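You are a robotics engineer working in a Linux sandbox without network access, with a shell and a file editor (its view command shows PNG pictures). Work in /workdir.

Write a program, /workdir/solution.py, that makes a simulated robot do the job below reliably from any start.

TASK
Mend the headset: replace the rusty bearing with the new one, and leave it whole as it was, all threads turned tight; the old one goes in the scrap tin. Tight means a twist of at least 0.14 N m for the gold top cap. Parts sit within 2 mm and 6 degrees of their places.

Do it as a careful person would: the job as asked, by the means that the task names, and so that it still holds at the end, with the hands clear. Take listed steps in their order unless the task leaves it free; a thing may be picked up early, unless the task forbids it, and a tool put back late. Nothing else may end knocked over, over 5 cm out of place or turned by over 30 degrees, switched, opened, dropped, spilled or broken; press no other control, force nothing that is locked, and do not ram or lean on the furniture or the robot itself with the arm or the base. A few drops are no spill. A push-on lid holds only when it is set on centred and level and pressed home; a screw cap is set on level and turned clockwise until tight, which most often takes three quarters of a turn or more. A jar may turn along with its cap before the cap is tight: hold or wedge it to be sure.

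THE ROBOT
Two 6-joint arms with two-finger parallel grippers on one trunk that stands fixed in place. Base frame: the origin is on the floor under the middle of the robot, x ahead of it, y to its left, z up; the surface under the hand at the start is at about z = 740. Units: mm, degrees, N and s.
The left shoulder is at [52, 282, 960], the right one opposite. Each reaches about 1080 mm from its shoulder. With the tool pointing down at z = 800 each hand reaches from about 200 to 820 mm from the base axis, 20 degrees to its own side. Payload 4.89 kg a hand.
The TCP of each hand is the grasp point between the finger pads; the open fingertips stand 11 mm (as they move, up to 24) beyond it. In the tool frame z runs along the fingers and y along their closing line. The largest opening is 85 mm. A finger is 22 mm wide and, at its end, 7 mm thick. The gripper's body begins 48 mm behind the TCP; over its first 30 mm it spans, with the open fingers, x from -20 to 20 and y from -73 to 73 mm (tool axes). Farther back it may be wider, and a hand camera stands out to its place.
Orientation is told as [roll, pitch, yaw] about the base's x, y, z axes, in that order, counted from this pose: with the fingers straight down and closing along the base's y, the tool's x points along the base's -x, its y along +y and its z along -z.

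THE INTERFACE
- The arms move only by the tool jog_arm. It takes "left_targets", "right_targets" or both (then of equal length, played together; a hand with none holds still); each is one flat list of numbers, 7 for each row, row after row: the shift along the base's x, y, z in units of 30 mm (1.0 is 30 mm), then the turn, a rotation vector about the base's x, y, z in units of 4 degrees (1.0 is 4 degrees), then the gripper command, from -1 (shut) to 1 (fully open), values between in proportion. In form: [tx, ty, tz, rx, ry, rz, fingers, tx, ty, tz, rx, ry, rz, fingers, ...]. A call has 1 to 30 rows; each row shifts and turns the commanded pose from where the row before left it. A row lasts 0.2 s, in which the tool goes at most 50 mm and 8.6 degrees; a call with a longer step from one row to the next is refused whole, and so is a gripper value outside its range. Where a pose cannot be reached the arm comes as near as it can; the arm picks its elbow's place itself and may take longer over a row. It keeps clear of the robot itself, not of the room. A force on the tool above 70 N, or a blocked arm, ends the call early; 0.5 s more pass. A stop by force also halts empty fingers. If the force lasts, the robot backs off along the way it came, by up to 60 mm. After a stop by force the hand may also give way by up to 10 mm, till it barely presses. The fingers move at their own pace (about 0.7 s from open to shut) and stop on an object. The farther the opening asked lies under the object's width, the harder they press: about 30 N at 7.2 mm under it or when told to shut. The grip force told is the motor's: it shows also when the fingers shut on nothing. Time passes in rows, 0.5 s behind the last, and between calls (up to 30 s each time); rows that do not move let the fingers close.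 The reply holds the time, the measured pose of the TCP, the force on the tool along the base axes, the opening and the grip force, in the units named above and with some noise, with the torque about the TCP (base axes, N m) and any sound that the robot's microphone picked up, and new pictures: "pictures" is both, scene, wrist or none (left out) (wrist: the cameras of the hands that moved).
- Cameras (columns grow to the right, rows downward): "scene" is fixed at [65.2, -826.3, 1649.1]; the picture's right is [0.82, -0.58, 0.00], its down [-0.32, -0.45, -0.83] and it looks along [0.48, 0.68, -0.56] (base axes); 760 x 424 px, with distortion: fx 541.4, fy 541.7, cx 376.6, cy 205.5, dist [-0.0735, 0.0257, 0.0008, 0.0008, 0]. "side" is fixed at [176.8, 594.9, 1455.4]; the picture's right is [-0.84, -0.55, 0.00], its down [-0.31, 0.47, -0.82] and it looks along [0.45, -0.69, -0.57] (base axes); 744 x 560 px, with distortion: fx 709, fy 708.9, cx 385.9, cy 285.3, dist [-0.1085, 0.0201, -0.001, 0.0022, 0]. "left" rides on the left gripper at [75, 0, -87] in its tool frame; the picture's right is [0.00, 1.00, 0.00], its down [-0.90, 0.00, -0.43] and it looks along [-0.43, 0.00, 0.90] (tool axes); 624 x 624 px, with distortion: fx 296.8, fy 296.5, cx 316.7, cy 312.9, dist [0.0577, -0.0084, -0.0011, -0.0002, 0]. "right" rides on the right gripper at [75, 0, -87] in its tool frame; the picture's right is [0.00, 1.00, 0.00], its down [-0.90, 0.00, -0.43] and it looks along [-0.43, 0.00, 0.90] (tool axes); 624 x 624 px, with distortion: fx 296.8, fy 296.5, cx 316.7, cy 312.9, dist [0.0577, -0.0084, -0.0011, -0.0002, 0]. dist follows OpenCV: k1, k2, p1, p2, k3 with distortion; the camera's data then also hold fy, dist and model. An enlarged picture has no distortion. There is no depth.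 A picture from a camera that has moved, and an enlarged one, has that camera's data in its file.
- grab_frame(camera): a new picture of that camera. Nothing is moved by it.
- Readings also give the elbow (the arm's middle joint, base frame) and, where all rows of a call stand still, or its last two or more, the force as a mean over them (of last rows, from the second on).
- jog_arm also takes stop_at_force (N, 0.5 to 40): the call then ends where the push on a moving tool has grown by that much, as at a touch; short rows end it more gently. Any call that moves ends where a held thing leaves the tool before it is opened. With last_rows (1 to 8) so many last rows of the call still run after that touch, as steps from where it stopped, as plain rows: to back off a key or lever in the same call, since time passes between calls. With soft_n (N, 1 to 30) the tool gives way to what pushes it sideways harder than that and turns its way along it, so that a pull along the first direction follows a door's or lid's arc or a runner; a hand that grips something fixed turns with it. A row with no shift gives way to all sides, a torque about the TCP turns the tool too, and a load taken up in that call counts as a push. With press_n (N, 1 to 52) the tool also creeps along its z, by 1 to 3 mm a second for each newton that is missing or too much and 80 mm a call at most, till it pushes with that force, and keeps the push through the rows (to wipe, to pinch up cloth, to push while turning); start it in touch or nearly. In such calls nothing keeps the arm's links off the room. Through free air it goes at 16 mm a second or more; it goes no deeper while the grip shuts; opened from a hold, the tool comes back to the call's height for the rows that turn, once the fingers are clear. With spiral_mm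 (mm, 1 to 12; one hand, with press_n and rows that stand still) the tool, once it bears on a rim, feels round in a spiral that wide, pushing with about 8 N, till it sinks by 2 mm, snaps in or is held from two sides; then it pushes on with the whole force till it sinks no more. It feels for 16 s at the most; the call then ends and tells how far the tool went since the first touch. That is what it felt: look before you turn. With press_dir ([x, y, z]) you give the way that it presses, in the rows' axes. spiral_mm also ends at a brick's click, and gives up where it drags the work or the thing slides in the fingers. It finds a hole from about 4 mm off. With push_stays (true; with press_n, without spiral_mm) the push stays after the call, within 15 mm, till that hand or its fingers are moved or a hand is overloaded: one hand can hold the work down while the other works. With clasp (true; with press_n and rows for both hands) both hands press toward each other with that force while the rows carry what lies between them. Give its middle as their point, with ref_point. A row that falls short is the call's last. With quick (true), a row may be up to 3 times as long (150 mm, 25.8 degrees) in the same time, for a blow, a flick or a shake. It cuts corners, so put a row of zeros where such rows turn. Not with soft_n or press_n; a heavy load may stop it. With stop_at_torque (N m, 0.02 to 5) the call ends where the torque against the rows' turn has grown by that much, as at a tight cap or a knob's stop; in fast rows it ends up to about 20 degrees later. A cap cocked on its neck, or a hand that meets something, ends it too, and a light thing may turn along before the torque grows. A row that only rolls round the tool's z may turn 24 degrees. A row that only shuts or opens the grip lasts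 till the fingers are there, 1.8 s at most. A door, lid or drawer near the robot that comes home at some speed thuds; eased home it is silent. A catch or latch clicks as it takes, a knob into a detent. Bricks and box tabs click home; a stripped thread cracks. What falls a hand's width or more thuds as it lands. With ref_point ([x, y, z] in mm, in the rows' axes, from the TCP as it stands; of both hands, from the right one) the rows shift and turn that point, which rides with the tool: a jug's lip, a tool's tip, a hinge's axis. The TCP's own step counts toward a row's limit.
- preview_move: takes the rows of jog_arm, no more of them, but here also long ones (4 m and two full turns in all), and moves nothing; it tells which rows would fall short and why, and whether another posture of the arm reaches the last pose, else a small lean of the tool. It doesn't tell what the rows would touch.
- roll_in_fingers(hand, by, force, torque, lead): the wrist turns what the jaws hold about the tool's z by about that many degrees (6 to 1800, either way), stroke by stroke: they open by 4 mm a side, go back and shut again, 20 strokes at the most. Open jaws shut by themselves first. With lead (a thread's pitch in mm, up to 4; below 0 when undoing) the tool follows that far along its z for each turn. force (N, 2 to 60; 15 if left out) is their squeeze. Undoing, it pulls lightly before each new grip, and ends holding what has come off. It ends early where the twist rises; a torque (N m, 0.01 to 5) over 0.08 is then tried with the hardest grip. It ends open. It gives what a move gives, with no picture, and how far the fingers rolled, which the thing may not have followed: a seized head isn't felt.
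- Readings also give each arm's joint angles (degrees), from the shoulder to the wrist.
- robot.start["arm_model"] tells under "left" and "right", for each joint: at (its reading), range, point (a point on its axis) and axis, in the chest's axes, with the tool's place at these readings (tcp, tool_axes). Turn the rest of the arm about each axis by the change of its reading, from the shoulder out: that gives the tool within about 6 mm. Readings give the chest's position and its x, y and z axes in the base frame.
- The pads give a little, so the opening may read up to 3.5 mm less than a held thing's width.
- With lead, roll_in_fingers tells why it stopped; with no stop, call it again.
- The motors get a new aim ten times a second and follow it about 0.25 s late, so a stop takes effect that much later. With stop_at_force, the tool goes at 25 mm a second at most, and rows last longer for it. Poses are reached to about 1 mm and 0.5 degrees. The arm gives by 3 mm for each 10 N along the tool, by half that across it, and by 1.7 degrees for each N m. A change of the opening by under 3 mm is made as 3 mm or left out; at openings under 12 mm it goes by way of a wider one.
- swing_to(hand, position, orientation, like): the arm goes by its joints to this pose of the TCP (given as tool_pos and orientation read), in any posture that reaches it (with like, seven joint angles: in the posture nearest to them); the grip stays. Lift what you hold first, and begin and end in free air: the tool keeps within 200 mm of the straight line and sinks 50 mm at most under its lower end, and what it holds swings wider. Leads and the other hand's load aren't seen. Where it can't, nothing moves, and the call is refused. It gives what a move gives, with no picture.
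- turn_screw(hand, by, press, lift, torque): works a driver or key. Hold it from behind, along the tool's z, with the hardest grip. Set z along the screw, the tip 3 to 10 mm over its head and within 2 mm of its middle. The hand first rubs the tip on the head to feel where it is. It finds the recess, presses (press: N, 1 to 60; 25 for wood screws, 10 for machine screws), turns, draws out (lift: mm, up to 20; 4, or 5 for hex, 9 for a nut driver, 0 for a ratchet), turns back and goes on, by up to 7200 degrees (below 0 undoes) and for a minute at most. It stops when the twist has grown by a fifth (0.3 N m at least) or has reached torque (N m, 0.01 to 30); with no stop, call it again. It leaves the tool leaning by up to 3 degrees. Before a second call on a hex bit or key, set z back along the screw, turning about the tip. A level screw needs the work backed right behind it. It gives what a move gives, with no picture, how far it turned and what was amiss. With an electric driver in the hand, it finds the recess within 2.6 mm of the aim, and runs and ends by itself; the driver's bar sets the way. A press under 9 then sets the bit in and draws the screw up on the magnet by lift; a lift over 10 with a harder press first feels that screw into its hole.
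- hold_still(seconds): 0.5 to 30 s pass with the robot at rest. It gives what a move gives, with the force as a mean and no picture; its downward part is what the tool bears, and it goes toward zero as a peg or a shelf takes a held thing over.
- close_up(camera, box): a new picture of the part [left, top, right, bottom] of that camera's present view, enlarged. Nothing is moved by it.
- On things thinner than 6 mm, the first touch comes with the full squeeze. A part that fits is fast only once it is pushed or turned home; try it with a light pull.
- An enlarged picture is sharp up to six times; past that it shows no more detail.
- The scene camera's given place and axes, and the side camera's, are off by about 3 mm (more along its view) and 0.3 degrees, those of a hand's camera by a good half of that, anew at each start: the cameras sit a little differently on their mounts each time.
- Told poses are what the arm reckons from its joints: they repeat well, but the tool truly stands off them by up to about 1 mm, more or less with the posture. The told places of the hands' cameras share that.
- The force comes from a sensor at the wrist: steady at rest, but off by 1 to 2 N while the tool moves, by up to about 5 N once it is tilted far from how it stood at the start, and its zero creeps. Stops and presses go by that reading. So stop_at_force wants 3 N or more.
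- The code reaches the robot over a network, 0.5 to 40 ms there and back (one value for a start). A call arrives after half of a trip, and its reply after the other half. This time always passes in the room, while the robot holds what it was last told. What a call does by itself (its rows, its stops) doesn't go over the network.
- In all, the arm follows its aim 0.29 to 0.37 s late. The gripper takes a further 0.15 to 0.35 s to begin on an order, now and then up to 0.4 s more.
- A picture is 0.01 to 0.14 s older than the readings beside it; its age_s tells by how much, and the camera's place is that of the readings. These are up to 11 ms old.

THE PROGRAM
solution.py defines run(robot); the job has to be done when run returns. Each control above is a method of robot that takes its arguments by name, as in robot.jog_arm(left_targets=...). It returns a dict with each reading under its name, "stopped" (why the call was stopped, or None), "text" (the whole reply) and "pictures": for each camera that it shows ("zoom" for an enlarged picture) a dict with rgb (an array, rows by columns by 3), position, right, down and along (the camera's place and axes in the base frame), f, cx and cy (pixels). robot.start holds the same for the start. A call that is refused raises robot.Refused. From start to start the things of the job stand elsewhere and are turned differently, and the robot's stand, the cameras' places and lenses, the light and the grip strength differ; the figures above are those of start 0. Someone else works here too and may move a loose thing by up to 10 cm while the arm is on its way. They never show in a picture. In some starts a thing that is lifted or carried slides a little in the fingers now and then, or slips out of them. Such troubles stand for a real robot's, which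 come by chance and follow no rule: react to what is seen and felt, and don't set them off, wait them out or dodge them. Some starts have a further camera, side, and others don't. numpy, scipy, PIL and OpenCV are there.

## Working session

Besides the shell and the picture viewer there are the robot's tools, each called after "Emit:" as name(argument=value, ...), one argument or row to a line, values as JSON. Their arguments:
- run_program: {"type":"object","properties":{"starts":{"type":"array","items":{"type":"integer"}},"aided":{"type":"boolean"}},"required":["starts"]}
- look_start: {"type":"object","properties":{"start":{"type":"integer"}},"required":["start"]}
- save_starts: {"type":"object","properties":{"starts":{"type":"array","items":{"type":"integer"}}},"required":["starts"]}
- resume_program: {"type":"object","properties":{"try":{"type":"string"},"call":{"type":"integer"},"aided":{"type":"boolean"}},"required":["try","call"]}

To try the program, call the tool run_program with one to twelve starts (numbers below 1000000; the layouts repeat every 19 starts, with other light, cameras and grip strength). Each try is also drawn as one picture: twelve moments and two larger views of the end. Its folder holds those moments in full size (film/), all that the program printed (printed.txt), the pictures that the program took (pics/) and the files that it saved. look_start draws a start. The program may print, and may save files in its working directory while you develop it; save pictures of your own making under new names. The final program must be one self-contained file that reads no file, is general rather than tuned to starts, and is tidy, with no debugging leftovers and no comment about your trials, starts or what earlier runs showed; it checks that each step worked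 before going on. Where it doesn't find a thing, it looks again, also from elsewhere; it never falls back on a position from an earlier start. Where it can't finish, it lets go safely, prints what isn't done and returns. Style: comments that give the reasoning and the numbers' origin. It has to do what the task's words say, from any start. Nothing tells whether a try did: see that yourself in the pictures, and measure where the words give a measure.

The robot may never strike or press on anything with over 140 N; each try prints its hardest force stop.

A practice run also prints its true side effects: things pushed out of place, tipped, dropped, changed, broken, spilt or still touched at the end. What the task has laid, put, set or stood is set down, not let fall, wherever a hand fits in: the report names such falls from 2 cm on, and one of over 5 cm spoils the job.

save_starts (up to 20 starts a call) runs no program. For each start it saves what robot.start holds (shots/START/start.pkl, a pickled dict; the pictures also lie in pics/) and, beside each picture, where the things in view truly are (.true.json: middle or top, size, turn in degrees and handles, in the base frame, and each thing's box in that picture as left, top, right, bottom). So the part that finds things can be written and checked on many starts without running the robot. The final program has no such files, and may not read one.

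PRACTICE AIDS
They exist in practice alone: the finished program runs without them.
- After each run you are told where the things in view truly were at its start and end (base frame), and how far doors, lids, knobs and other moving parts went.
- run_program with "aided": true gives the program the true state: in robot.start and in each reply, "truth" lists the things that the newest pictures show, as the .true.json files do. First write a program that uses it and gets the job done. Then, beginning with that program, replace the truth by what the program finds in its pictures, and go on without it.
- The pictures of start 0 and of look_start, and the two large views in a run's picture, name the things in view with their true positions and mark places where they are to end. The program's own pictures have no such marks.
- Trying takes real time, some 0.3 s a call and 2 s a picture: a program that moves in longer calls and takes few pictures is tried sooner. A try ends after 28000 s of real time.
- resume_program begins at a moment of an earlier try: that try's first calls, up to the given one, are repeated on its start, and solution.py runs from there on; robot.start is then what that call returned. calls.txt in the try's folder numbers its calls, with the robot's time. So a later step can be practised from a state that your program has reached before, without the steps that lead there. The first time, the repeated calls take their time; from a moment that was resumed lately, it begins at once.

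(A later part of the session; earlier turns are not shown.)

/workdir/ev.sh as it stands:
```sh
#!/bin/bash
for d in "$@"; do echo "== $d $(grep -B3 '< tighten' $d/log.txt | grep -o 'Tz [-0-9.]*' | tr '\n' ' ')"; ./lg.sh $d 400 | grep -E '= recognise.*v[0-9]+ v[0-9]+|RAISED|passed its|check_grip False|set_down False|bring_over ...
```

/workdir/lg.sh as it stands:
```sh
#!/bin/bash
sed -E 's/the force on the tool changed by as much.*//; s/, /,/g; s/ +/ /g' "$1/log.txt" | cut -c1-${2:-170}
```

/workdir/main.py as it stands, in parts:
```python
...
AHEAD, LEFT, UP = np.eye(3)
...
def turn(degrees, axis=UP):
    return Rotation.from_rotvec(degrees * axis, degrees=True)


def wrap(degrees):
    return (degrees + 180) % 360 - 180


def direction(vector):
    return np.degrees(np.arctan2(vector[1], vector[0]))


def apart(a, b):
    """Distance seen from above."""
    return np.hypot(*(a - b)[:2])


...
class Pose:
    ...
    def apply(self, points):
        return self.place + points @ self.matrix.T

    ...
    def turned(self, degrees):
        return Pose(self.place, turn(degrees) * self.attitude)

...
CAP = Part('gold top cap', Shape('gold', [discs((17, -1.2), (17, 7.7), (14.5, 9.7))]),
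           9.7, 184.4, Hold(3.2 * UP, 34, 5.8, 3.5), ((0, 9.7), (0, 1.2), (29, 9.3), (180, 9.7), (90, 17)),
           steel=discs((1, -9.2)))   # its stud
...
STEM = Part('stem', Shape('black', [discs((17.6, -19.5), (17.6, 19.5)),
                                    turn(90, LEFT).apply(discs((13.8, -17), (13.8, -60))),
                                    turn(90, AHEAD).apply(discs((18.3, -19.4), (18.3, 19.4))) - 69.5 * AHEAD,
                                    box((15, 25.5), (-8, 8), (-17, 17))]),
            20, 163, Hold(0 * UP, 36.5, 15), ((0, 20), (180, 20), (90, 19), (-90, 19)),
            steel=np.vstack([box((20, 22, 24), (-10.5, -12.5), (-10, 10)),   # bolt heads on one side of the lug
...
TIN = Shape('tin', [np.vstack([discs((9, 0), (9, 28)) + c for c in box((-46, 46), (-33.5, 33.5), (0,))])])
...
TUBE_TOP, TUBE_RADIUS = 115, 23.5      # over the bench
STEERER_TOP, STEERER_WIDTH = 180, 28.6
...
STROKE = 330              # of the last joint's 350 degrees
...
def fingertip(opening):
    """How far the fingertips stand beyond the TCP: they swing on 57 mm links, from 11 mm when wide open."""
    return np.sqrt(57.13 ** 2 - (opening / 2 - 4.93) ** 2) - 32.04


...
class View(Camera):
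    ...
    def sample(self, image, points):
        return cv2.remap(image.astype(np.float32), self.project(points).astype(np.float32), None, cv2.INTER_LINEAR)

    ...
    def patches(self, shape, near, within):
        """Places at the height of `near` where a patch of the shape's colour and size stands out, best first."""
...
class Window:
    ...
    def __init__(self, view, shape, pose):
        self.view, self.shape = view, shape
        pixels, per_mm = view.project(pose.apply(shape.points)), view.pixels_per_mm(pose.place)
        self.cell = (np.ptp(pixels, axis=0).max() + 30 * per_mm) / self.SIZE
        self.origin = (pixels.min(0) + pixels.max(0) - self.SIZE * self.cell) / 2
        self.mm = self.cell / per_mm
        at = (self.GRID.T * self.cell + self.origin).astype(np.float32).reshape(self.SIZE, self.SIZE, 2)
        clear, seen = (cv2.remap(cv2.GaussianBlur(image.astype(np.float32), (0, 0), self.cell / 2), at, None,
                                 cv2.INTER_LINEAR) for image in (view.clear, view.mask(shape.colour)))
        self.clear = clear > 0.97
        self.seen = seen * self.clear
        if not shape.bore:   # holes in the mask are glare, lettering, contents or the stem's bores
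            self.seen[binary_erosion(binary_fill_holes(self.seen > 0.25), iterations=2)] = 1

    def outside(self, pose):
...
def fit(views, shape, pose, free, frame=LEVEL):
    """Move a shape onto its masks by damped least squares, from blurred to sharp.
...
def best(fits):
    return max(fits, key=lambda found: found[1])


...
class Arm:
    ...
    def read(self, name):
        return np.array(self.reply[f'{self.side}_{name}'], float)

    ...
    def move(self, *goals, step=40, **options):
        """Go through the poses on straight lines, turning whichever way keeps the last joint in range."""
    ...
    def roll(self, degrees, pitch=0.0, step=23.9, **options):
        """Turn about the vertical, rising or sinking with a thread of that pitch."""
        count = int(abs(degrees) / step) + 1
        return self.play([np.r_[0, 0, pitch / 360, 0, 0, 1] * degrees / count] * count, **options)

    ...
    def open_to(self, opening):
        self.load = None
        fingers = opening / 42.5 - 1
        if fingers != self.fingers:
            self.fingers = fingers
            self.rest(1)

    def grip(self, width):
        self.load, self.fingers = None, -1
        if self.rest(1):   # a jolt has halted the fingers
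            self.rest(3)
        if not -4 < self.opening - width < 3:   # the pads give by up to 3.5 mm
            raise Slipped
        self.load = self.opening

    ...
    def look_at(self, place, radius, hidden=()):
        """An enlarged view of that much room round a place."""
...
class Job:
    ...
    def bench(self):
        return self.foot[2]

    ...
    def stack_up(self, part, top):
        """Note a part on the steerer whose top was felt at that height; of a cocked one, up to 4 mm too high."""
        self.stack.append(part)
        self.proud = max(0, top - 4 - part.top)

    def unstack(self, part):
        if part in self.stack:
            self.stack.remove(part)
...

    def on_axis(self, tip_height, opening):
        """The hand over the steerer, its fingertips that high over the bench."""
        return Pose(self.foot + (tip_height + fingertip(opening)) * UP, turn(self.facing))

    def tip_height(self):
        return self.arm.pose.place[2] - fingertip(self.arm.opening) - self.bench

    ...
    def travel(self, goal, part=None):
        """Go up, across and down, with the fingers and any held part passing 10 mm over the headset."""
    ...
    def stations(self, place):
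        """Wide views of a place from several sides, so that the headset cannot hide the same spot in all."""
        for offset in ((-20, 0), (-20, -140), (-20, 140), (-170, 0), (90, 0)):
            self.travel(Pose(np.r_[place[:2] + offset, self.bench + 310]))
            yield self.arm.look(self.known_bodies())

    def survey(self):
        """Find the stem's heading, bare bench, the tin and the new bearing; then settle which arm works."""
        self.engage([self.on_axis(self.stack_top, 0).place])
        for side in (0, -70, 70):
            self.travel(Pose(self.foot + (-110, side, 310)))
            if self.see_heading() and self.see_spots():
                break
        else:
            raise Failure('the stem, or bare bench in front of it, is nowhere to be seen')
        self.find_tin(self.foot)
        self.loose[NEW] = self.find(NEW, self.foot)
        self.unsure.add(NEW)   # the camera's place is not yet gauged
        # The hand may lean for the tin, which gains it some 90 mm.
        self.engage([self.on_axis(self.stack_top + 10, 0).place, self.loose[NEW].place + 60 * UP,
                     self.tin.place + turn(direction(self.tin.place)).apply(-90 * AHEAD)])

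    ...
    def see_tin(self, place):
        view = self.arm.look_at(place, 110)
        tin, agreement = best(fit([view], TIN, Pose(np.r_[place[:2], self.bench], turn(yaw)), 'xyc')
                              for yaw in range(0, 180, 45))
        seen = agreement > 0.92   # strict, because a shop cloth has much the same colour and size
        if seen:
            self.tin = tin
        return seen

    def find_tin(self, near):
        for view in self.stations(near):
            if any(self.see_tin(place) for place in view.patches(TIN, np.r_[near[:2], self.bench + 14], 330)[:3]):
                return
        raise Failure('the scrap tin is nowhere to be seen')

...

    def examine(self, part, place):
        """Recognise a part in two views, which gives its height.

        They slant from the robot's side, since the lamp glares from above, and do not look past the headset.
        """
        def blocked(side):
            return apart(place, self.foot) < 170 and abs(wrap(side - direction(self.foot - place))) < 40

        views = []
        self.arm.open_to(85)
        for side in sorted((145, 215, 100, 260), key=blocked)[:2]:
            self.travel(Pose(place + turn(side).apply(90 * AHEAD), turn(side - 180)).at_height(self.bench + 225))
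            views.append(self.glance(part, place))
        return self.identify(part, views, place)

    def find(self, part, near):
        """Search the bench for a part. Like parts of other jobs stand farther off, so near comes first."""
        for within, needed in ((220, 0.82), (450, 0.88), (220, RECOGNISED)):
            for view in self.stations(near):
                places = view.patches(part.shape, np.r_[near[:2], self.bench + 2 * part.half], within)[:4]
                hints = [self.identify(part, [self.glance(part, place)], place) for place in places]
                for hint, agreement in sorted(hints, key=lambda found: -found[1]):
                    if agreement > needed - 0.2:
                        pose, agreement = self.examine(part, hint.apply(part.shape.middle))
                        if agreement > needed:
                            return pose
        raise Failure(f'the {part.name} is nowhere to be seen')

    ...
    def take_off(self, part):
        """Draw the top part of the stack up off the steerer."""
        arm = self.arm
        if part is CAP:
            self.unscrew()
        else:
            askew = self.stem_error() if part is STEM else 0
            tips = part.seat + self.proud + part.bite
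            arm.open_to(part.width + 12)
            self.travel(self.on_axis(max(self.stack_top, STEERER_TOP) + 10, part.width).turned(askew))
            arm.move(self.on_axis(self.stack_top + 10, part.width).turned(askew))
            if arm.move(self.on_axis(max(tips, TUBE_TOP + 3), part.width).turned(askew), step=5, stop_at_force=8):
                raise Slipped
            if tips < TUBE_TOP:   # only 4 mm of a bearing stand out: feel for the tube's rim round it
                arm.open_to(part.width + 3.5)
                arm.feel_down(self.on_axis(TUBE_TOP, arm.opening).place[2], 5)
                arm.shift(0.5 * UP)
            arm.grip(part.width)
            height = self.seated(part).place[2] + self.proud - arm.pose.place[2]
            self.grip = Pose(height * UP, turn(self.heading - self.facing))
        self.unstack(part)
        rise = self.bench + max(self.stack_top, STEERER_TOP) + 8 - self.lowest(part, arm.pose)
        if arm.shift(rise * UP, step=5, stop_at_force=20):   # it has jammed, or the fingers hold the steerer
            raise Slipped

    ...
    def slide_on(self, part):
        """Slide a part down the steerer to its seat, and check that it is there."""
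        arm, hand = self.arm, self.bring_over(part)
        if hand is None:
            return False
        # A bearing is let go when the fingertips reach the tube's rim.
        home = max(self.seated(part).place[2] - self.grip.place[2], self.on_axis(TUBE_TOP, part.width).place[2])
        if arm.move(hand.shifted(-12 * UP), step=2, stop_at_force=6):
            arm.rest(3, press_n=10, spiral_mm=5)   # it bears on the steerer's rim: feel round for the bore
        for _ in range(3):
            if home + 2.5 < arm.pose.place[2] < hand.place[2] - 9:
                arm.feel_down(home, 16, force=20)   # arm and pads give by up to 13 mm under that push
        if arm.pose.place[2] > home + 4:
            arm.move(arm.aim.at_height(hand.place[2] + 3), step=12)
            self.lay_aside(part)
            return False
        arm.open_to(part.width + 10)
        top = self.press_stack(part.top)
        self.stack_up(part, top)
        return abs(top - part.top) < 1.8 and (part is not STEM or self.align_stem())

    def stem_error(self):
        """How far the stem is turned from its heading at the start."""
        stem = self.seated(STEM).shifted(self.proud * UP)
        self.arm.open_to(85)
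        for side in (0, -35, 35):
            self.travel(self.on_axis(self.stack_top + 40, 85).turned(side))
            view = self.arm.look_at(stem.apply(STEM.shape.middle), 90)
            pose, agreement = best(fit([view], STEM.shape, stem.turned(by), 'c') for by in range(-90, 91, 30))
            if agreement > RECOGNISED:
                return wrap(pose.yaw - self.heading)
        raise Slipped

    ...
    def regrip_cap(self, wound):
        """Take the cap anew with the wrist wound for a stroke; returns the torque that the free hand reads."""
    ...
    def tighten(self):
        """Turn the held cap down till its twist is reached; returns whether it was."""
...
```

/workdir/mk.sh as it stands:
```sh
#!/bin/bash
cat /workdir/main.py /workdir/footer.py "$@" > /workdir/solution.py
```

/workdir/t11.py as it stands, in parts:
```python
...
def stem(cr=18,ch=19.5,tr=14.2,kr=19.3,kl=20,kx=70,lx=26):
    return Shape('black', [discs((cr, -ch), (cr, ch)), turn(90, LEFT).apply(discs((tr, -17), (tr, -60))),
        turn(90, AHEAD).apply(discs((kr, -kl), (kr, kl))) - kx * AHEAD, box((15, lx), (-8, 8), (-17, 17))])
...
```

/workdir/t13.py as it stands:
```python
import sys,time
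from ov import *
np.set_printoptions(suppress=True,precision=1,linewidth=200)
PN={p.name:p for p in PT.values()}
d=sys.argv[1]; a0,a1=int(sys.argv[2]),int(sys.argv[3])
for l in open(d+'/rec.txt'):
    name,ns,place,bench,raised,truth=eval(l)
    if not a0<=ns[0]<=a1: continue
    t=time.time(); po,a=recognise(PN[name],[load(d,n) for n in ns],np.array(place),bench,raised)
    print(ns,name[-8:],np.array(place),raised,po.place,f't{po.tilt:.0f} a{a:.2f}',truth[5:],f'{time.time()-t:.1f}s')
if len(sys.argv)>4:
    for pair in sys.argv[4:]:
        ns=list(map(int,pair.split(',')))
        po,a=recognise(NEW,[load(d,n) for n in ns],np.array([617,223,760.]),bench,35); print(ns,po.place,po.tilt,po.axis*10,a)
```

```bash
cd /workdir && cat > ed10.py <<'E'
s=open('main.py').read()
def rep(a,b,n=1):
    global s
    assert s.count(a)==n,(s.count(a),a)
    s=s.replace(a,b)
rep('''        if not shape.bore:   # holes in the mask are glare, lettering, contents or the stem's bores
            self.seen[binary_erosion(binary_fill_holes(self.seen > 0.25), iterations=2)] = 1
''','''        # Holes in the mask are glare, lettering, contents or the stem's bores; but a thin gold ring is no cap.
        filled = binary_erosion(binary_fill_holes(self.seen > 0.25), iterations=2)
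        if not shape.bore and (shape is not CAP.shape or filled.sum() < 2 * self.seen.sum()):
            self.seen[filled] = 1
''')
rep('''    def on_axis(self, tip_height, opening):
        """The hand over the steerer, its fingertips that high over the bench."""
        return Pose(self.foot + (tip_height + fingertip(opening)) * UP, turn(self.facing))
''','''    def on_axis(self, tip_height, opening, askew=0.0):
        """The hand over the steerer, its fingertips that high over the bench, its jaws across a stem that askew."""
        return Pose(self.foot + (tip_height + fingertip(opening)) * UP, turn(self.facing + wrap(2 * askew) / 2))
''')
rep('''        seen = agreement > 0.92   # strict, because a shop cloth has much the same colour and size
''','''        # Strict, and only in full view, because a shop cloth has much the same colour and size.
        seen = agreement > 0.93 and view.sample(view.clear, tin.apply(TIN.points)[None]).mean() > 0.9
''')
rep('''    def find_tin(self, near):
        for view in self.stations(near):
            if any(self.see_tin(place) for place in view.patches(TIN, np.r_[near[:2], self.bench + 14], 330)[:3]):
''','''    def find_tin(self, near, within=150):
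        for view in self.stations(near):
            if any(self.see_tin(place) for place in view.patches(TIN, np.r_[near[:2], self.bench + 14], within)[:3]):
''')
rep("        self.find_tin(self.foot)\n","        self.find_tin(self.foot, 330)\n")
rep('''    def examine(self, part, place):
        """Recognise a part in two views, which gives its height.

        They slant from the robot's side, since the lamp glares from above, and do not look past the headset.
        """
        def blocked(side):
            return apart(place, self.foot) < 170 and abs(wrap(side - direction(self.foot - place))) < 40

        views = []
        self.arm.open_to(85)
        for side in sorted((145, 215, 100, 260), key=blocked)[:2]:
''','''    def examine(self, part, place, attempt):
        """Recognise a part in two views, which gives its height.

        They slant from the robot's side, since the lamp glares from above, and do not look past the headset.
        Each attempt uses another pair, in case the part still glares.
        """
        sides = [side for side in (145, 215, 100, 260)
                 if apart(place, self.foot) > 170 or abs(wrap(side - direction(self.foot - place))) > 40]
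        views = []
        self.arm.open_to(85)
        for side in np.roll(sides, -attempt)[:2]:
''')
rep('''            for view in self.stations(near):
                places = view.patches(part.shape''','''            for attempt, view in enumerate(self.stations(near)):
                places = view.patches(part.shape''')
rep("self.examine(part, hint.apply(part.shape.middle))","self.examine(part, hint.apply(part.shape.middle), attempt)")
rep('''            self.travel(self.on_axis(max(self.stack_top, STEERER_TOP) + 10, part.width).turned(askew))
            arm.move(self.on_axis(self.stack_top + 10, part.width).turned(askew))
            if arm.move(self.on_axis(max(tips, TUBE_TOP + 3), part.width).turned(askew), step=5, stop_at_force=8):
''','''            self.travel(self.on_axis(max(self.stack_top, STEERER_TOP) + 10, part.width, askew))
            arm.move(self.on_axis(self.stack_top + 10, part.width, askew))
            if arm.move(self.on_axis(max(tips, TUBE_TOP + 3), part.width, askew), step=5, stop_at_force=8):
''')
rep("self.grip = Pose(height * UP, turn(self.heading - self.facing))","self.grip = Pose(height * UP, turn(self.heading + askew - arm.pose.yaw))")
rep('''            view = self.arm.look_at(stem.apply(STEM.shape.middle), 90)
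            pose, agreement = best(fit([view], STEM.shape, stem.turned(by), 'c') for by in range(-90, 91, 30))
''','''            view = self.arm.look_at(stem.place, 110)
            pose, agreement = best(fit([view], STEM.shape, stem.turned(by), 'c') for by in range(0, 360, 30))
''')
rep('''        for _ in range(3):
            error = self.stem_error()
            if abs(error) < 2.5:
                return True
            arm.open_to(STEM.width + 12)
            arm.move(self.on_axis(STEM.seat + STEM.bite, STEM.width).turned(error))
            arm.grip(STEM.width)
            arm.roll(-error, step=3)
''','''        for _ in range(7):
            error = self.stem_error()
            if abs(error) < 2.5:
                return True
            arm.open_to(STEM.width + 12)
            arm.move(*(self.on_axis(tips, STEM.width, error) for tips in (self.stack_top + 10, STEM.seat + STEM.bite)))
            arm.grip(STEM.width)
            arm.roll(np.clip(-error, -45, 45), step=3)   # no more at a time, for the wrist's range
''')
rep('''        self.stack.append(part)
        tight = self.tighten()
''','''        self.stack.append(part)
        if self.tip_height() < STEM.top + 1.5:   # held so deep that the fingertips would drag the stem round
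            self.regrip_cap(STROKE / 2)
        tight = self.tighten()
''')
open('main.py','w').write(s)
E
python3 ed10.py && awk 'length>120' main.py; python3 t13.py runs/029_start124 15 17;  python3 t13.py runs/029_start124 31 36; grep -A12 '> screw_on' runs/029_start126/log.txt | cut -c1-170 | tail -30; grep -B3 '> tighten' runs/026_start10[0-3]/log.txt | cut -c1-190
```

```text
[15]  top cap [504.9 125.4 759.8] 35 [507.3 124.1 746.7] t0 a1.00 [506. 124. 754.] yaw-43.0 tilt162 1.2s
[16, 17]  top cap [507.3 124.1 751. ] 35 [501.1 121.9 764.2] t65 a0.78 [506. 124. 754.] yaw-43.0 tilt162 2.9s
[31]  top cap [591.  415.8 759.8] 35 [653.1 553.4 750.1] t0 a0.00 [506. 124. 754.] yaw-43.0 tilt162 1.5s
[32]  top cap [874.6 179.  759.8] 35 [1032.8  215.9  749.7] t29 a-0.00 [506. 124. 754.] yaw-43.0 tilt162 1.1s
[33, 34]  top cap [506.5 124.  753.1] 35 [498.9 122.3 766.5] t65 a0.75 [506. 124. 754.] yaw-43.0 tilt162 3.0s
[35, 36]  top cap [598.9 437.  753.4] 35 [609.3 431.7 752. ] t64 a0.38 [506. 124. 754.] yaw-43.0 tilt162 3.6s
 694.9 c458   > screw_on gold top cap
 694.9 c458    > bring_over gold top cap
 697.6 c459       . l 10  [554.9, 135.3, 956.9] [0.2, -0.1, -0.1] F [0.3, 0.1, 0.5] Tz -0.01 w 34.7 j6 16.3 
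 697.6 c459     > check_grip gold top cap
 697.6 c460     < check_grip True v74 a1.00 grip <[  1.3  -0.  -14.5] yaw19.4 tilt2.8> abs <[556.3 135.3 942.4] yaw19.3 tilt2.9> TRUE [555. 135. 943.] yaw19.0 tilt5
 698.8 c461       . l 2  [553.6, 75.1, 953.0] [0.2, 0.0, -0.1] F [0.1, 0.4, -0.5] Tz -0.02 w 34.7 j6 22.1 
 698.8 c461    < bring_over <[553.9  75.2 953.2] yaw-0.0 tilt0.0> 
 700.7 c462      . l 6  [553.7, 75.1, 953.5] [0.0, 0.2, 142.7] F [0.7, 0.1, -0.1] Tz -0.02 w 34.7 j6 164.7 
 701.5 c463      . l 1  [556.5, 74.6, 953.0] [0.0, 0.2, 143.1] F [0.5, 0.0, 0.0] Tz -0.02 w 34.7 j6 165.0 
 702.4 c464      . l 1 {'stop_at_force': 8} [556.5, 74.9, 949.4] [0.0, 0.3, 143.1] F [0.2, 0.0, 0.0] Tz -0.01 w 34.7 j6 165.1 
 703.9 c465      . l 7 {'stop_at_force': 4} [556.7, 74.7, 947.2] [0.0, 0.2, 143.1] F [0.6, -0.1, 1.2] Tz 0.0 w 34.7 j6 165.1 STOP stopped in row 5 (left hand): the force 
 704.8 c466      . l 1  [556.7, 74.6, 947.1] [0.0, 0.2, 143.1] F [0.6, -0.2, 3.0] Tz 0.0 w 34.7 j6 165.1 
 704.8 c466    > tighten
--
 727.9 c481   > screw_on gold top cap
 727.9 c481    > bring_over gold top cap
 732.6 c482       . l 20  [555.6, 134.8, 966.4] [-0.1, -0.2, 0.0] F [0.5, -0.4, -0.2] Tz -0.02 w 34.3 j6 16.4 
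 732.6 c482     > check_grip gold top cap
 732.6 c483     < check_grip True v76 a1.00 grip <[  0.5   0.  -23.4] yaw0.0 tilt1.2> abs <[556.2 134.8 943. ] yaw-0.0 tilt1.0> TRUE [555. 135. 943.] yaw49.0 tilt0
 733.7 c484       . l 2  [554.7, 74.6, 962.5] [-0.1, -0.2, 0.1] F [0.6, 0.4, -0.1] Tz -0.01 w 34.3 j6 22.1 
 733.7 c484    < bring_over <[554.8  75.2 962. ] yaw-0.0 tilt0.0> 
 735.6 c485      . l 6  [554.8, 74.5, 962.1] [0.0, -0.1, 142.7] F [0.5, 0.0, 0.3] Tz -0.02 w 34.3 j6 164.7 
 736.6 c486      . l 1  [555.8, 75.0, 962.0] [0.0, -0.1, 142.7] F [0.2, 0.3, -0.1] Tz -0.02 w 34.3 j6 164.7 
 737.5 c487      . l 1 {'stop_at_force': 8} [555.8, 75.1, 958.0] [0.0, -0.1, 142.7] F [0.0, 0.2, -0.2] Tz -0.01 w 34.3 j6 164.7 
 739.5 c488      . l 7 {'stop_at_force': 4} [555.5, 75.2, 952.0] [0.1, -0.1, 142.7] F [0.6, 0.3, 0.9] Tz 0.0 w 34.3 j6 164.7 STOP stopped in row 7 (left hand): the force 
 740.3 c489      . l 1  [555.5, 75.2, 952.0] [0.1, -0.1, 142.7] F [0.8, 0.5, 2.8] Tz 0.01 w 34.3 j6 164.7 
 740.3 c489    > tighten
runs/026_start100/log.txt- 525.5 c314      . l 1 {'stop_at_force': 8} [704.9, 25.4, 956.2] [-0.1, -0.1, 143.9] F [0.1, -1.3, -0.9] Tz 0.01 w 34.5 j6 165.2 
runs/026_start100/log.txt- 527.3 c315      . l 7 {'stop_at_force': 4} [704.4, 25.8, 949.1] [-0.1, -0.3, 144.0] F [0.0, -1.3, 0.0] Tz 0.01 w 34.5 j6 165.3 STOP stopped in row 6 (left hand): t
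runs/026_start100/log.txt- 528.2 c316      . l 1  [704.5, 25.8, 949.1] [-0.1, -0.3, 144.0] F [-2.8, 0.1, -0.3] Tz 0.01 w 34.5 j6 165.3 
runs/026_start100/log.txt: 528.2 c316    > tighten
--
runs/026_start101/log.txt- 434.6 c286      . r 1 {'stop_at_force': 8} [555.3, -224.1, 956.2] [0.3, 0.1, 171.3] F [-0.2, -0.7, 0.4] Tz 0.01 w 34.5 j6 -164.1 
runs/026_start101/log.txt- 436.5 c287      . r 7 {'stop_at_force': 4} [554.4, -224.8, 949.2] [0.2, 0.0, 171.3] F [1.0, -1.3, 0.7] Tz 0.02 w 34.5 j6 -164.3 STOP stopped in row 7 (right hand):
runs/026_start101/log.txt- 437.4 c288      . r 1  [554.4, -224.8, 949.2] [0.2, 0.0, 171.3] F [-2.2, -1.2, 0.2] Tz 0.02 w 34.5 j6 -164.2 
runs/026_start101/log.txt: 437.4 c288    > tighten
--
runs/026_start102/log.txt- 375.2 c240      . l 1 {'stop_at_force': 8} [655.2, 374.1, 956.4] [0.0, 0.5, 173.3] F [0.5, 0.3, -0.7] Tz 0.0 w 34.7 j6 164.7 
runs/026_start102/log.txt- 377.0 c241      . l 7 {'stop_at_force': 4} [654.6, 374.3, 950.1] [0.1, 0.4, 173.3] F [0.4, 0.0, -0.1] Tz 0.01 w 34.7 j6 164.7 STOP stopped in row 7 (left hand): th
runs/026_start102/log.txt- 377.9 c242      . l 1  [654.6, 374.3, 950.1] [0.1, 0.4, 173.3] F [0.3, 0.2, 2.0] Tz -0.01 w 34.7 j6 164.6 
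runs/026_start102/log.txt: 377.9 c242    > tighten
--
runs/026_start103/log.txt- 388.6 c250      . l 1 {'stop_at_force': 8} [755.7, 275.7, 957.5] [0.1, -0.1, 164.1] F [-0.5, 0.8, -0.6] Tz 0.01 w 33.9 j6 165.0 
runs/026_start103/log.txt- 390.6 c251      . l 7 {'stop_at_force': 4} [754.9, 275.5, 950.5] [0.2, -0.1, 164.1] F [-0.2, 0.7, 0.8] Tz 0.0 w 33.9 j6 164.9 STOP stopped in row 7 (left hand): th
runs/026_start103/log.txt- 391.5 c252      . l 1  [754.9, 275.4, 950.5] [0.1, -0.2, 164.1] F [-3.4, 1.7, 2.3] Tz 0.0 w 33.9 j6 165.0 
runs/026_start103/log.txt: 391.5 c252    > tighten
```

```bash
cd /workdir && ./mk.sh stress2.py && python3 -c "import ast;ast.parse(open('solution.py').read())"
```

```text
(no output)
```

Emit:
run_program(
  starts=[118,124,126,127,128,129,130,131],
  aided=true,
)

```text
start 118: the program ran to its end; ended at 868 s after 539 calls; force stops 0; side effects: none; picture: runs/030_start118/film.png
truly, at the start (base frame, mm): green head tube middle [855.0, 75.0, 815.0], turned -90.0 degrees; new bearing middle [838.0, -37.0, 762.0], turned -90.0 degrees; black bearing cover middle [855.0, 75.0, 862.0], turned -90.0 degrees; red steerer sleeve middle [855.0, 75.0, 875.0], turned -90.0 degrees; short black stem middle [823.0, 75.0, 903.0], turned -90.0 degrees; gold top cap middle [855.0, 75.0, 924.0], turned -90.0 degrees; scrap tin top [927.0, -88.0, 744.0], turned -80.0 degrees
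truly, at the end (base frame, mm): green head tube middle [855.0, 75.0, 815.0], turned -89.0 degrees; new bearing middle [855.0, 75.0, 855.0], turned -89.0 degrees; black bearing cover middle [855.0, 75.0, 862.0], turned -89.0 degrees; red steerer sleeve middle [855.0, 75.0, 876.0], turned -84.0 degrees; short black stem middle [823.0, 75.0, 903.0], turned -91.0 degrees; gold top cap middle [855.0, 75.0, 924.0], turned 87.0 degrees; rusty bearing middle [928.0, -88.0, 748.0], turned -87.0 degrees; scrap tin top [927.0, -88.0, 744.0], turned -80.0 degrees; scrap tin middle [927.0, -88.0, 754.0], turned -80.0 degrees; black cog spacer middle [825.0, 360.0, 761.0], turned -90.0 degrees
The headset is mended and the rusty bearing is in the tin.
t 868.4 calls 539 views 78 cpu 50

start 124: the program ran to its end; ended at 876 s after 524 calls; force stops 0; side effects: none; picture: runs/030_start124/film.png
truly, at the start (base frame, mm): green head tube middle [555.0, 75.0, 815.0], turned -90.0 degrees; new bearing middle [538.0, -37.0, 762.0], turned -90.0 degrees; black bearing cover middle [555.0, 75.0, 862.0], turned -90.0 degrees; red steerer sleeve middle [555.0, 75.0, 875.0], turned -90.0 degrees; short black stem middle [523.0, 75.0, 903.0], turned -90.0 degrees; gold top cap middle [555.0, 75.0, 924.0], turned -90.0 degrees; scrap tin top [632.0, -90.0, 744.0], turned -96.0 degrees; black cog spacer middle [595.0, 360.0, 761.0], turned -90.0 degrees; black cog spacer middle [525.0, 360.0, 761.0], turned -90.0 degrees; black cog spacer middle [665.0, 360.0, 761.0], turned -90.0 degrees; gold base shim middle [595.0, 430.0, 761.0], turned -90.0 degrees; scrap tin middle [632.0, -90.0, 754.0], turned -96.0 degrees; black cog spacer middle [525.0, 430.0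, 761.0], turned -90.0 degrees; black cog spacer middle [665.0, 430.0, 761.0], turned -90.0 degrees; red lockring middle [755.0, 360.0, 760.0], turned -90.0 degrees; black cog spacer middle [595.0, 500.0, 761.0], turned -90.0 degrees
truly, at the end (base frame, mm): green head tube middle [555.0, 75.0, 815.0], turned -90.0 degrees; new bearing middle [555.0, 75.0, 855.0], turned 157.0 degrees; black bearing cover middle [555.0, 75.0, 862.0], turned -89.0 degrees; red steerer sleeve middle [555.0, 75.0, 875.0], turned -91.0 degrees; short black stem middle [523.0, 75.0, 903.0], turned -90.0 degrees; gold top cap middle [555.0, 75.0, 924.0], turned 133.0 degrees; rusty bearing middle [633.0, -90.0, 748.0], turned -105.0 degrees; scrap tin top [632.0, -90.0, 744.0], turned -96.0 degrees; scrap tin middle [632.0, -90.0, 754.0], turned -96.0 degrees; black cog spacer middle [525.0, 360.0, 761.0], turned -90.0 degrees
The headset is mended and the rusty bearing is in the tin.
t 876.1 calls 524 views 87 cpu 87

start 126: the program ran to its end; ended at 807 s after 443 calls; force stops 0; side effects: none; picture: runs/030_start126/film.png
truly, at the start (base frame, mm): green head tube middle [555.0, 75.0, 815.0], turned -90.0 degrees; new bearing middle [538.0, -37.0, 762.0], turned -90.0 degrees; black bearing cover middle [555.0, 75.0, 862.0], turned -90.0 degrees; red steerer sleeve middle [555.0, 75.0, 875.0], turned -90.0 degrees; short black stem middle [523.0, 75.0, 903.0], turned -90.0 degrees; gold top cap middle [555.0, 75.0, 924.0], turned -90.0 degrees; scrap tin top [632.0, -91.0, 744.0], turned -93.0 degrees; black cog spacer middle [525.0, 360.0, 761.0], turned -90.0 degrees; black cog spacer middle [595.0, 360.0, 761.0], turned -90.0 degrees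; black cog spacer middle [525.0, 430.0, 761.0], turned -90.0 degrees; black cog spacer middle [665.0, 360.0, 761.0], turned -90.0 degrees; gold base shim middle [595.0, 430.0, 761.0], turned -90.0 degrees
truly, at the end (base frame, mm): green head tube middle [555.0, 75.0, 815.0], turned -90.0 degrees; new bearing middle [555.0, 75.0, 855.0], turned -90.0 degrees; black bearing cover middle [555.0, 75.0, 863.0], turned -101.0 degrees; red steerer sleeve middle [555.0, 75.0, 876.0], turned -91.0 degrees; short black stem middle [329.0, 156.0, 759.0], turned -83.0 degrees; gold top cap middle [362.0, 75.0, 750.0], turned -51.0 degrees; rusty bearing middle [629.0, -92.0, 748.0], turned -90.0 degrees; scrap tin top [632.0, -91.0, 744.0], turned -93.0 degrees; scrap tin middle [632.0, -91.0, 754.0], turned -93.0 degrees; black cog spacer middle [525.0, 360.0, 761.0], turned -90.0 degrees
Could not fit the stem: the stem is nowhere to be seen.
Not done: fit the stem; screw the cap tight; check the stem's heading.
t 807.4 calls 443 views 100 cpu 198

start 127: the program ran to its end; ended at 829 s after 489 calls; force stops 0; side effects: none; picture: runs/030_start127/film.png
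truly, at the start (base frame, mm): green head tube middle [605.0, 25.0, 815.0], turned -90.0 degrees; new bearing middle [588.0, -87.0, 762.0], turned -90.0 degrees; black bearing cover middle [605.0, 25.0, 862.0], turned -90.0 degrees; red steerer sleeve middle [605.0, 25.0, 875.0], turned -90.0 degrees; short black stem middle [573.0, 25.0, 903.0], turned -90.0 degrees; gold top cap middle [605.0, 25.0, 924.0], turned -90.0 degrees; scrap tin top [679.0, -121.0, 744.0], turned -93.0 degrees; black cog spacer middle [645.0, 310.0, 761.0], turned -90.0 degrees; red junior jersey middle [773.0, -351.0, 772.0], its own corners (two of the hem, then the upper outer ends) [[694.0, -355.0, 741.0], [766.0, -347.0, 741.0], [822.0, -449.0, 741.0], [718.0, -274.0, 741.0]], the middle of its top edge [857.0, -373.0, 745.0], 21% lying open; black cog spacer middle [575.0, 310.0, 761.0], turned -90.0 degrees; scrap tin middle [679.0, -121.0, 754.0], turned -93.0 degrees; black cog spacer middle [575.0, 380.0, 761.0], turned -90.0 degrees; gold base shim middle [645.0, 380.0, 761.0], turned -90.0 degrees; black cog spacer middle [715.0, 310.0, 761.0], turned -90.0 degrees; black cog spacer middle [715.0, 380.0, 761.0], turned -90.0 degrees; black cog spacer middle [645.0, 450.0, 761.0], turned -90.0 degrees
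truly, at the end (base frame, mm): green head tube middle [605.0, 25.0, 815.0], turned -90.0 degrees; new bearing middle [605.0, 25.0, 855.0], turned -90.0 degrees; black bearing cover middle [605.0, 25.0, 862.0], turned -104.0 degrees; red steerer sleeve middle [605.0, 25.0, 875.0], turned -96.0 degrees; short black stem middle [573.0, 26.0, 903.0], turned -92.0 degrees; gold top cap middle [605.0, 25.0, 924.0], turned 45.0 degrees; rusty bearing middle [678.0, -120.0, 748.0], turned -90.0 degrees; scrap tin top [679.0, -121.0, 744.0], turned -93.0 degrees; scrap tin middle [679.0, -121.0, 754.0], turned -93.0 degrees; black cog spacer middle [575.0, 310.0, 761.0], turned -90.0 degrees
The headset is mended and the rusty bearing is in the tin.
t 828.6 calls 489 views 73 cpu 69

start 128: the program ran to its end; ended at 866 s after 540 calls; force stops 0; side effects: hs rusty was dropped, not set down; picture: runs/030_start128/film.png
truly, at the start (base frame, mm): green head tube middle [555.0, 75.0, 815.0], turned -90.0 degrees; new bearing middle [538.0, -37.0, 762.0], turned -90.0 degrees; black bearing cover middle [555.0, 75.0, 862.0], turned -90.0 degrees; red steerer sleeve middle [555.0, 75.0, 875.0], turned -90.0 degrees; short black stem middle [523.0, 75.0, 903.0], turned -90.0 degrees; gold top cap middle [555.0, 75.0, 924.0], turned -90.0 degrees; scrap tin top [630.0, -94.0, 744.0], turned -92.0 degrees; black cog spacer middle [525.0, 360.0, 761.0], turned -90.0 degrees
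truly, at the end (base frame, mm): green head tube middle [555.0, 75.0, 815.0], turned -90.0 degrees; new bearing middle [555.0, 75.0, 855.0], turned -66.0 degrees; black bearing cover middle [555.0, 75.0, 862.0], turned -133.0 degrees; red steerer sleeve middle [555.0, 75.0, 876.0], turned -97.0 degrees; short black stem middle [523.0, 76.0, 903.0], turned -91.0 degrees; gold top cap middle [555.0, 75.0, 924.0], turned 122.0 degrees; rusty bearing middle [633.0, -93.0, 748.0], turned -52.0 degrees; scrap tin top [630.0, -94.0, 744.0], turned -92.0 degrees; scrap tin middle [630.0, -94.0, 754.0], turned -92.0 degrees; black cog spacer middle [524.0, 360.0, 761.0], turned -85.0 degrees
The headset is mended and the rusty bearing is in the tin.
t 865.7 calls 540 views 78 cpu 70

start 129: the program ran to its end; ended at 1789 s after 643 calls; force stops 0; side effects: none; picture: runs/030_start129/film.png
truly, at the start (base frame, mm): green head tube middle [555.0, -225.0, 815.0], turned -90.0 degrees; new bearing middle [538.0, -337.0, 762.0], turned -90.0 degrees; black bearing cover middle [555.0, -225.0, 862.0], turned -90.0 degrees; red steerer sleeve middle [555.0, -225.0, 875.0], turned -90.0 degrees; short black stem middle [523.0, -225.0, 903.0], turned -90.0 degrees; gold top cap middle [555.0, -225.0, 924.0], turned -90.0 degrees; scrap tin top [426.0, -217.0, 744.0], turned -129.0 degrees; black cog spacer middle [525.0, 60.0, 761.0], turned -90.0 degrees; black cog spacer middle [595.0, 60.0, 761.0], turned -90.0 degrees; black cog spacer middle [525.0, 130.0, 761.0], turned -90.0 degrees; gold base shim middle [595.0, 130.0, 761.0], turned -90.0 degrees; black cog spacer middle [665.0, 60.0, 761.0], turned -90.0 degrees; black cog spacer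 middle [525.0, 200.0, 761.0], turned -90.0 degrees; scrap tin middle [426.0, -217.0, 754.0], turned -129.0 degrees
truly, at the end (base frame, mm): green head tube middle [555.0, -225.0, 815.0], turned -90.0 degrees; new bearing middle [538.0, -337.0, 762.0], turned -90.0 degrees; black bearing cover middle [555.0, -225.0, 863.0], turned -90.0 degrees; red steerer sleeve middle [555.0, -225.0, 876.0], turned -90.0 degrees; short black stem middle [305.0, -359.0, 759.0], turned 110.0 degrees; gold top cap middle [352.0, -371.0, 750.0], turned -34.0 degrees; scrap tin top [426.0, -217.0, 744.0], turned -129.0 degrees; scrap tin middle [426.0, -217.0, 754.0], turned -129.0 degrees; black cog spacer middle [525.0, 60.0, 761.0], turned -90.0 degrees
Could not take off the stem: the stem did not get there in 12 attempts.
Not done: take off the stem; take off the red sleeve; take off the bearing cover; put the rusty bearing in the tin; fit the new bearing; fit the bearing cover; fit the red sleeve; fit the stem; screw the cap tight; check the stem's heading.
t 1789.2 calls 643 views 229 cpu 1048

start 130: the program ran to its end; ended at 663 s after 429 calls; force stops 0; side effects: none; picture: runs/030_start130/film.png
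truly, at the start (base frame, mm): green head tube middle [805.0, 25.0, 815.0], turned -90.0 degrees; new bearing middle [788.0, -87.0, 762.0], turned -90.0 degrees; black bearing cover middle [805.0, 25.0, 862.0], turned -90.0 degrees; red steerer sleeve middle [805.0, 25.0, 875.0], turned -90.0 degrees; short black stem middle [773.0, 25.0, 903.0], turned -90.0 degrees; gold top cap middle [805.0, 25.0, 924.0], turned -90.0 degrees; scrap tin top [665.0, 13.0, 744.0], turned 120.0 degrees
truly, at the end (base frame, mm): green head tube middle [805.0, 25.0, 815.0], turned -90.0 degrees; new bearing middle [805.0, -166.0, 744.0], turned -72.0 degrees; black bearing cover middle [583.0, -35.0, 746.0], turned -53.0 degrees; red steerer sleeve middle [710.0, 189.0, 747.0], turned -89.0 degrees; short black stem middle [678.0, -139.0, 760.0], turned -90.0 degrees; gold top cap middle [606.0, 139.0, 750.0], turned -26.0 degrees; rusty bearing middle [662.0, 13.0, 748.0], turned -90.0 degrees; scrap tin top [665.0, 13.0, 744.0], turned 120.0 degrees; scrap tin middle [665.0, 13.0, 754.0], turned 120.0 degrees; black cog spacer middle [775.0, 310.0, 761.0], turned -90.0 degrees
Could not fit the new bearing: the new bearing did not get there in 12 attempts.
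Not done: fit the new bearing; fit the bearing cover; fit the red sleeve; fit the stem; screw the cap tight; check the stem's heading.
t 662.9 calls 429 views 68 cpu 48

start 131: the program ran to its end; ended at 774 s after 464 calls; force stops 0; side effects: none; picture: runs/030_start131/film.png
truly, at the start (base frame, mm): green head tube middle [755.0, 375.0, 815.0], turned -90.0 degrees; new bearing middle [738.0, 263.0, 762.0], turned -90.0 degrees; black bearing cover middle [755.0, 375.0, 862.0], turned -90.0 degrees; red steerer sleeve middle [755.0, 375.0, 875.0], turned -90.0 degrees; short black stem middle [723.0, 375.0, 903.0], turned -90.0 degrees; gold top cap middle [755.0, 375.0, 924.0], turned -90.0 degrees; rusty bearing middle [755.0, 375.0, 855.0], turned -90.0 degrees; scrap tin top [820.0, 199.0, 744.0], turned -87.0 degrees
truly, at the end (base frame, mm): green head tube middle [755.0, 375.0, 815.0], turned -90.0 degrees; new bearing middle [755.0, 375.0, 855.0], turned 78.0 degrees; black bearing cover middle [755.0, 375.0, 862.0], turned -90.0 degrees; red steerer sleeve middle [755.0, 375.0, 875.0], turned -96.0 degrees; short black stem middle [723.0, 375.0, 903.0], turned -91.0 degrees; gold top cap middle [755.0, 375.0, 924.0], turned 128.0 degrees; rusty bearing middle [819.0, 199.0, 748.0], turned -90.0 degrees; scrap tin top [820.0, 199.0, 744.0], turned -87.0 degrees; scrap tin middle [820.0, 199.0, 754.0], turned -87.0 degrees; black cog spacer middle [725.0, 660.0, 761.0], turned -90.0 degrees
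The headset is mended and the rusty bearing is in the tin.
t 773.9 calls 464 views 73 cpu 54
```

```bash
cd /workdir; cat tl.sh; ./ev.sh runs/030_start126 | tail -25; ./ev.sh runs/030_start129 | head -40;  ./ev.sh runs/030_start130 | tail -22
```

```text
#!/bin/bash
# compact recovery log
./lg.sh $1 400 | grep -E '!!!!|= recognise.*v[0-9]+ v[0-9]+|RAISED|passed its|< press_stack|check_grip False|set_down False' | grep -v -E '< (lay_aside|bring_over|slide_on|screw_on|carry|scrap) RAISED' | sed -E 's/grip <\[([^]]*)\]/g[\1]/; s/abs <[^>]*> //; s/gold top cap/cap/; s/red sleeve/slv/; s/bearing cover/cov/; s/rusty bearing/rus/; s/new bearing/new/; s/< //; s/= recognise/R/; s/ c[0-9]+ / /; s/!!!! //; s/ +/ /g' | awk -v a=${2:-0} -v b=${3:-99999} '$1>=a && $1<=b' | cut -c1-130
== runs/030_start126 
 14.8 R new (<[538.8 -36.8 756.7] yaw-122.3 tilt3.5> 0.85) TRUE [538. -37. 762.] yaw0.0 tilt0
 114.6 take_off RAISED Slipped()
 223.7 set_down RAISED Slipped()
 242.5 R cov (<[351.7 -40.8 746.5] yaw15.6 tilt0.0> 0.97) TRUE [352. -40. 746.] yaw-1.0 tilt0
 333.9 R new (<[538.4 -37.6 762.1] yaw1.6 tilt0.0> 0.95) TRUE [538. -37. 762.] yaw0.0 tilt0
 351.5 pick_up RAISED Slipped()
 364.6 R new (<[538.1 -38.1 762.4] yaw1.2 tilt0.0> 0.95) TRUE [538. -38. 762.] yaw0.0 tilt0
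 542.8 . l 1 [555.6,74.7,953.3] [-0.1,0.0,0.0] F [0.7,0.5,0.3] Tz 0.0 w 47.9 j6 22.0 heard: thud
 612.5 R stem (<[326.4 185.9 759.8] yaw97.0 tilt90.0> 0.87) TRUE mid [329. 156. 759.] yaw7.0 tilt90
 685.9 . l 11 [221.3,-173.9,978.3] [0.2,0.0,68.6] F [0.8,0.2,0.6] Tz -0.02 w 85.3 j6 130.8 left hand out of reach,approached as far as the a
 689.2 R stem (<[ 146.5 -166.4 795.8] yaw-84.5 tilt0.0> 0.64) TRUE mid [329. 156. 759.] yaw7.0 tilt90
 705.5 R stem (<[136.6 95.3 759.8] yaw-103.3 tilt90.0> 0.66) TRUE mid [329. 156. 759.] yaw7.0 tilt90
 724.4 R stem (<[164.7 3.5 780.6] yaw87.0 tilt90.0> 0.58) TRUE mid [329. 156. 759.] yaw7.0 tilt90
 739.8 R stem (<[151.1 205. 759.8] yaw79.3 tilt90.0> 0.67) TRUE mid [329. 156. 759.] yaw7.0 tilt90
 796.2 find RAISED Failure('the stem is nowhere to be seen')
 796.2 locate RAISED Failure('the stem is nowhere to be seen')
 796.2 pick_up RAISED Failure('the stem is nowhere to be seen')
== runs/030_start129 
 18.6 R new (<[ 537.9 -336. 762.4] yaw-2.0 tilt0.0> 0.93) TRUE [ 538. -337. 762.] yaw0.0 tilt0
 124.9 set_down RAISED Slipped()
 138.5 R cap (<[ 330.7 -162.5 749.7] yaw0.2 tilt0.0> 0.98) TRUE [ 331. -163. 750.] yaw42.0 tilt0
 181.1 . r 1 [554.8,-224.9,952.4] [0.0,0.0,0.3] F [-0.8,0.2,0.0] Tz -0.01 w 44.0 j6 6.7 heard: thud
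 183.8 take_off RAISED Slipped()
 326.5 . r 10 [270.8,-419.5,969.9] [-0.1,-0.3,75.6] F [-0.3,1.0,-0.4] Tz -0.01 w 84.8 j6 -115.3 right hand out of reach,approached as far as
 328.1 . r 14 [256.7,-391.6,969.4] [0.3,0.1,51.3] F [-0.2,-0.4,-0.2] Tz 0.0 w 84.8 j6 -85.4 right hand out of reach,approached as far as the
 328.1 R stem (<[ 281.1 -373.2 759. ] yaw-88.4 tilt90.0> 0.95) TRUE mid [ 280. -344. 759.] yaw186.0 tilt90
 339.1 . r 25 [257.8,-374.7,964.5] [-0.9,-6.4,6.4] F [-0.5,0.4,-0.7] Tz -0.02 w 42.4 j6 -40.5 right hand out of reach,approached as far as t
 340.4 . r 28 {'stop_at_force': 8} [257.7,-372.5,955.2] [-0.3,-7.2,1.0] F [-0.2,0.3,-0.6] Tz 0.0 w 42.4 j6 -35.1 right hand out of reach,app
 354.7 pick_up RAISED Slipped()
 356.5 . r 1 [257.8,-371.9,955.7] [0.2,-7.4,-0.5] F [-0.5,0.8,-0.5] Tz -0.04 w 42.4 j6 -33.8 right hand out of reach,approached as far as th
 404.6 . r 9 [209.4,-336.3,964.5] [-0.2,-0.2,-4.1] F [-1.2,0.8,-0.1] Tz 0.01 w 85.1 j6 -17.8 right hand out of reach,approached as far as th
 404.6 R stem (<[ 281.7 -374.8 759. ] yaw-89.8 tilt90.0> 0.91) TRUE mid [ 280. -344. 759.] yaw186.0 tilt90
 416.1 . r 18 [217.9,-336.9,962.4] [1.3,-3.3,-18.7] F [-0.8,0.5,-0.3] Tz -0.02 w 42.4 j6 -5.6 right hand out of reach,approached as far as t
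 417.1 . r 28 {'stop_at_force': 8} [217.8,-336.9,962.4] [1.3,-3.3,-18.6] F [-0.8,0.3,-0.3] Tz -0.01 w 42.4 j6 -5.6 right hand out of reach,a
 417.9 . r 30 {'stop_at_force': 5} [217.8,-336.9,962.4] [1.3,-3.3,-18.6] F [-1.0,0.4,-0.3] Tz -0.01 w 42.4 j6 -5.6 right hand out of reach,a
 418.9 . r 30 {'stop_at_force': 5} [217.8,-336.9,962.4] [1.3,-3.3,-18.6] F [-0.9,0.3,-0.5] Tz -0.02 w 42.4 j6 -5.6 right hand out of reach,a
 419.7 . r 5 {'stop_at_force': 5} [217.8,-336.9,962.4] [1.3,-3.3,-18.6] F [-0.9,0.5,-0.3] Tz -0.01 w 42.4 j6 -5.6 right hand out of reach,ap
 419.7 pick_up RAISED Slipped()
 477.4 . r 5 [183.5,-338.7,1041.9] [-0.2,0.0,-3.3] F [-0.6,0.3,0.1] Tz -0.01 w 85.1 j6 -27.8 right hand out of reach,approached as far as th
 478.3 . r 6 [183.5,-338.8,1042.2] [-0.2,0.0,-3.4] F [-0.7,0.7,-0.2] Tz -0.01 w 85.1 j6 -27.6 right hand out of reach,approached as far as t
 478.3 R stem (<[ 91.8 -431. 794. ] yaw179.7 tilt90.0> 0.75) TRUE mid [ 280. -344. 759.] yaw186.0 tilt90
 490.5 . r 4 [183.5,-338.7,1042.2] [-0.2,0.0,-3.4] F [-1.0,0.7,-0.4] Tz -0.01 w 85.1 j6 -27.6 right hand out of reach,approached as far as t
 491.5 . r 5 [183.5,-338.7,1042.2] [-0.2,0.0,-3.4] F [-0.7,0.5,-0.3] Tz -0.01 w 85.1 j6 -27.6 right hand out of reach,approached as far as t
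 491.5 R stem (<[ 143.3 -286.9 794. ] yaw26.4 tilt90.0> 0.68) TRUE mid [ 280. -344. 759.] yaw186.0 tilt90
 502.5 . r 6 [182.6,-338.1,1041.1] [-0.2,0.0,-3.4] F [-0.7,0.6,-0.5] Tz 0.01 w 85.1 j6 -27.7 right hand out of reach,approached as far as th
 503.5 . r 6 [182.6,-338.1,1041.1] [-0.2,0.0,-3.4] F [-0.6,0.2,-0.7] Tz 0.0 w 85.1 j6 -27.7 right hand out of reach,approached as far as the
 503.5 R stem (<[ 88. -263.5 794. ] yaw60.1 tilt90.0> 0.63) TRUE mid [ 280. -344. 759.] yaw186.0 tilt90
 514.6 . r 5 [182.6,-338.1,1041.1] [-0.2,0.0,-3.4] F [-0.3,0.4,-0.5] Tz 0.01 w 85.1 j6 -27.7 right hand out of reach,approached as far as th
 515.6 . r 5 [182.6,-338.1,1041.1] [-0.2,0.0,-3.4] F [-0.2,0.4,-0.7] Tz 0.0 w 85.1 j6 -27.7 right hand out of reach,approached as far as the
 515.6 R stem (<[ 105.8 -267.4 794. ] yaw157.4 tilt90.0> 0.66) TRUE mid [ 280. -344. 759.] yaw186.0 tilt90
 528.6 . r 4 [182.6,-338.1,1041.1] [-0.2,0.0,-3.4] F [-0.4,0.3,-0.5] Tz 0.0 w 85.1 j6 -27.7 right hand out of reach,approached as far as the
 550.2 . r 5 [182.6,-338.1,1041.1] [-0.2,0.0,-3.4] F [-0.2,0.3,-0.4] Tz 0.0 w 85.1 j6 -27.7 right hand out of reach,approached as far as the
 551.9 . r 10 [173.4,-308.1,1015.2] [0.0,0.0,-29.9] F [-0.4,0.3,-0.1] Tz 0.01 w 85.1 j6 17.3 right hand out of reach,approached as far as th
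 551.9 R stem (<[ 170.1 -327.5 794. ] yaw-50.2 tilt90.0> 0.72) TRUE mid [ 280. -344. 759.] yaw186.0 tilt90
 562.8 . r 9 [173.4,-308.2,1015.2] [0.0,0.0,-29.9] F [-0.5,0.2,0.0] Tz 0.01 w 85.1 j6 17.2 right hand out of reach,approached as far as the 
 563.8 . r 7 [173.4,-308.2,1015.2] [0.0,0.0,-29.9] F [-0.5,0.3,0.0] Tz 0.01 w 85.1 j6 17.2 right hand out of reach,approached as far as the 
 563.8 R stem (<[ 106.9 -391. 794. ] yaw-116.1 tilt90.0> 0.71) TRUE mid [ 280. -344. 759.] yaw186.0 tilt90
 439.3 slide_on False 
 449.6 R new (<[ 806.2 -204.1 744.1] yaw0.1 tilt0.0> 0.93) TRUE [ 807. -205. 744.] yaw-3.0 tilt0
 475.0 bring_over 
 475.0 slide_on False 
 494.4 bring_over 
 494.4 slide_on False 
 513.1 bring_over 
 513.1 slide_on False 
 531.7 bring_over 
 531.7 slide_on False 
 550.3 bring_over 
 550.3 slide_on False 
 568.6 bring_over 
 568.6 slide_on False 
 587.0 bring_over 
 587.0 slide_on False 
 605.8 bring_over 
 605.8 slide_on False 
 620.5 set_down RAISED Slipped()
 634.6 R new (<[ 804.6 -166.7 744.1] yaw1.3 tilt0.0> 0.93) TRUE [ 805. -167. 744.] yaw17.0 tilt0
 657.0 bring_over 
 657.0 slide_on False 
```

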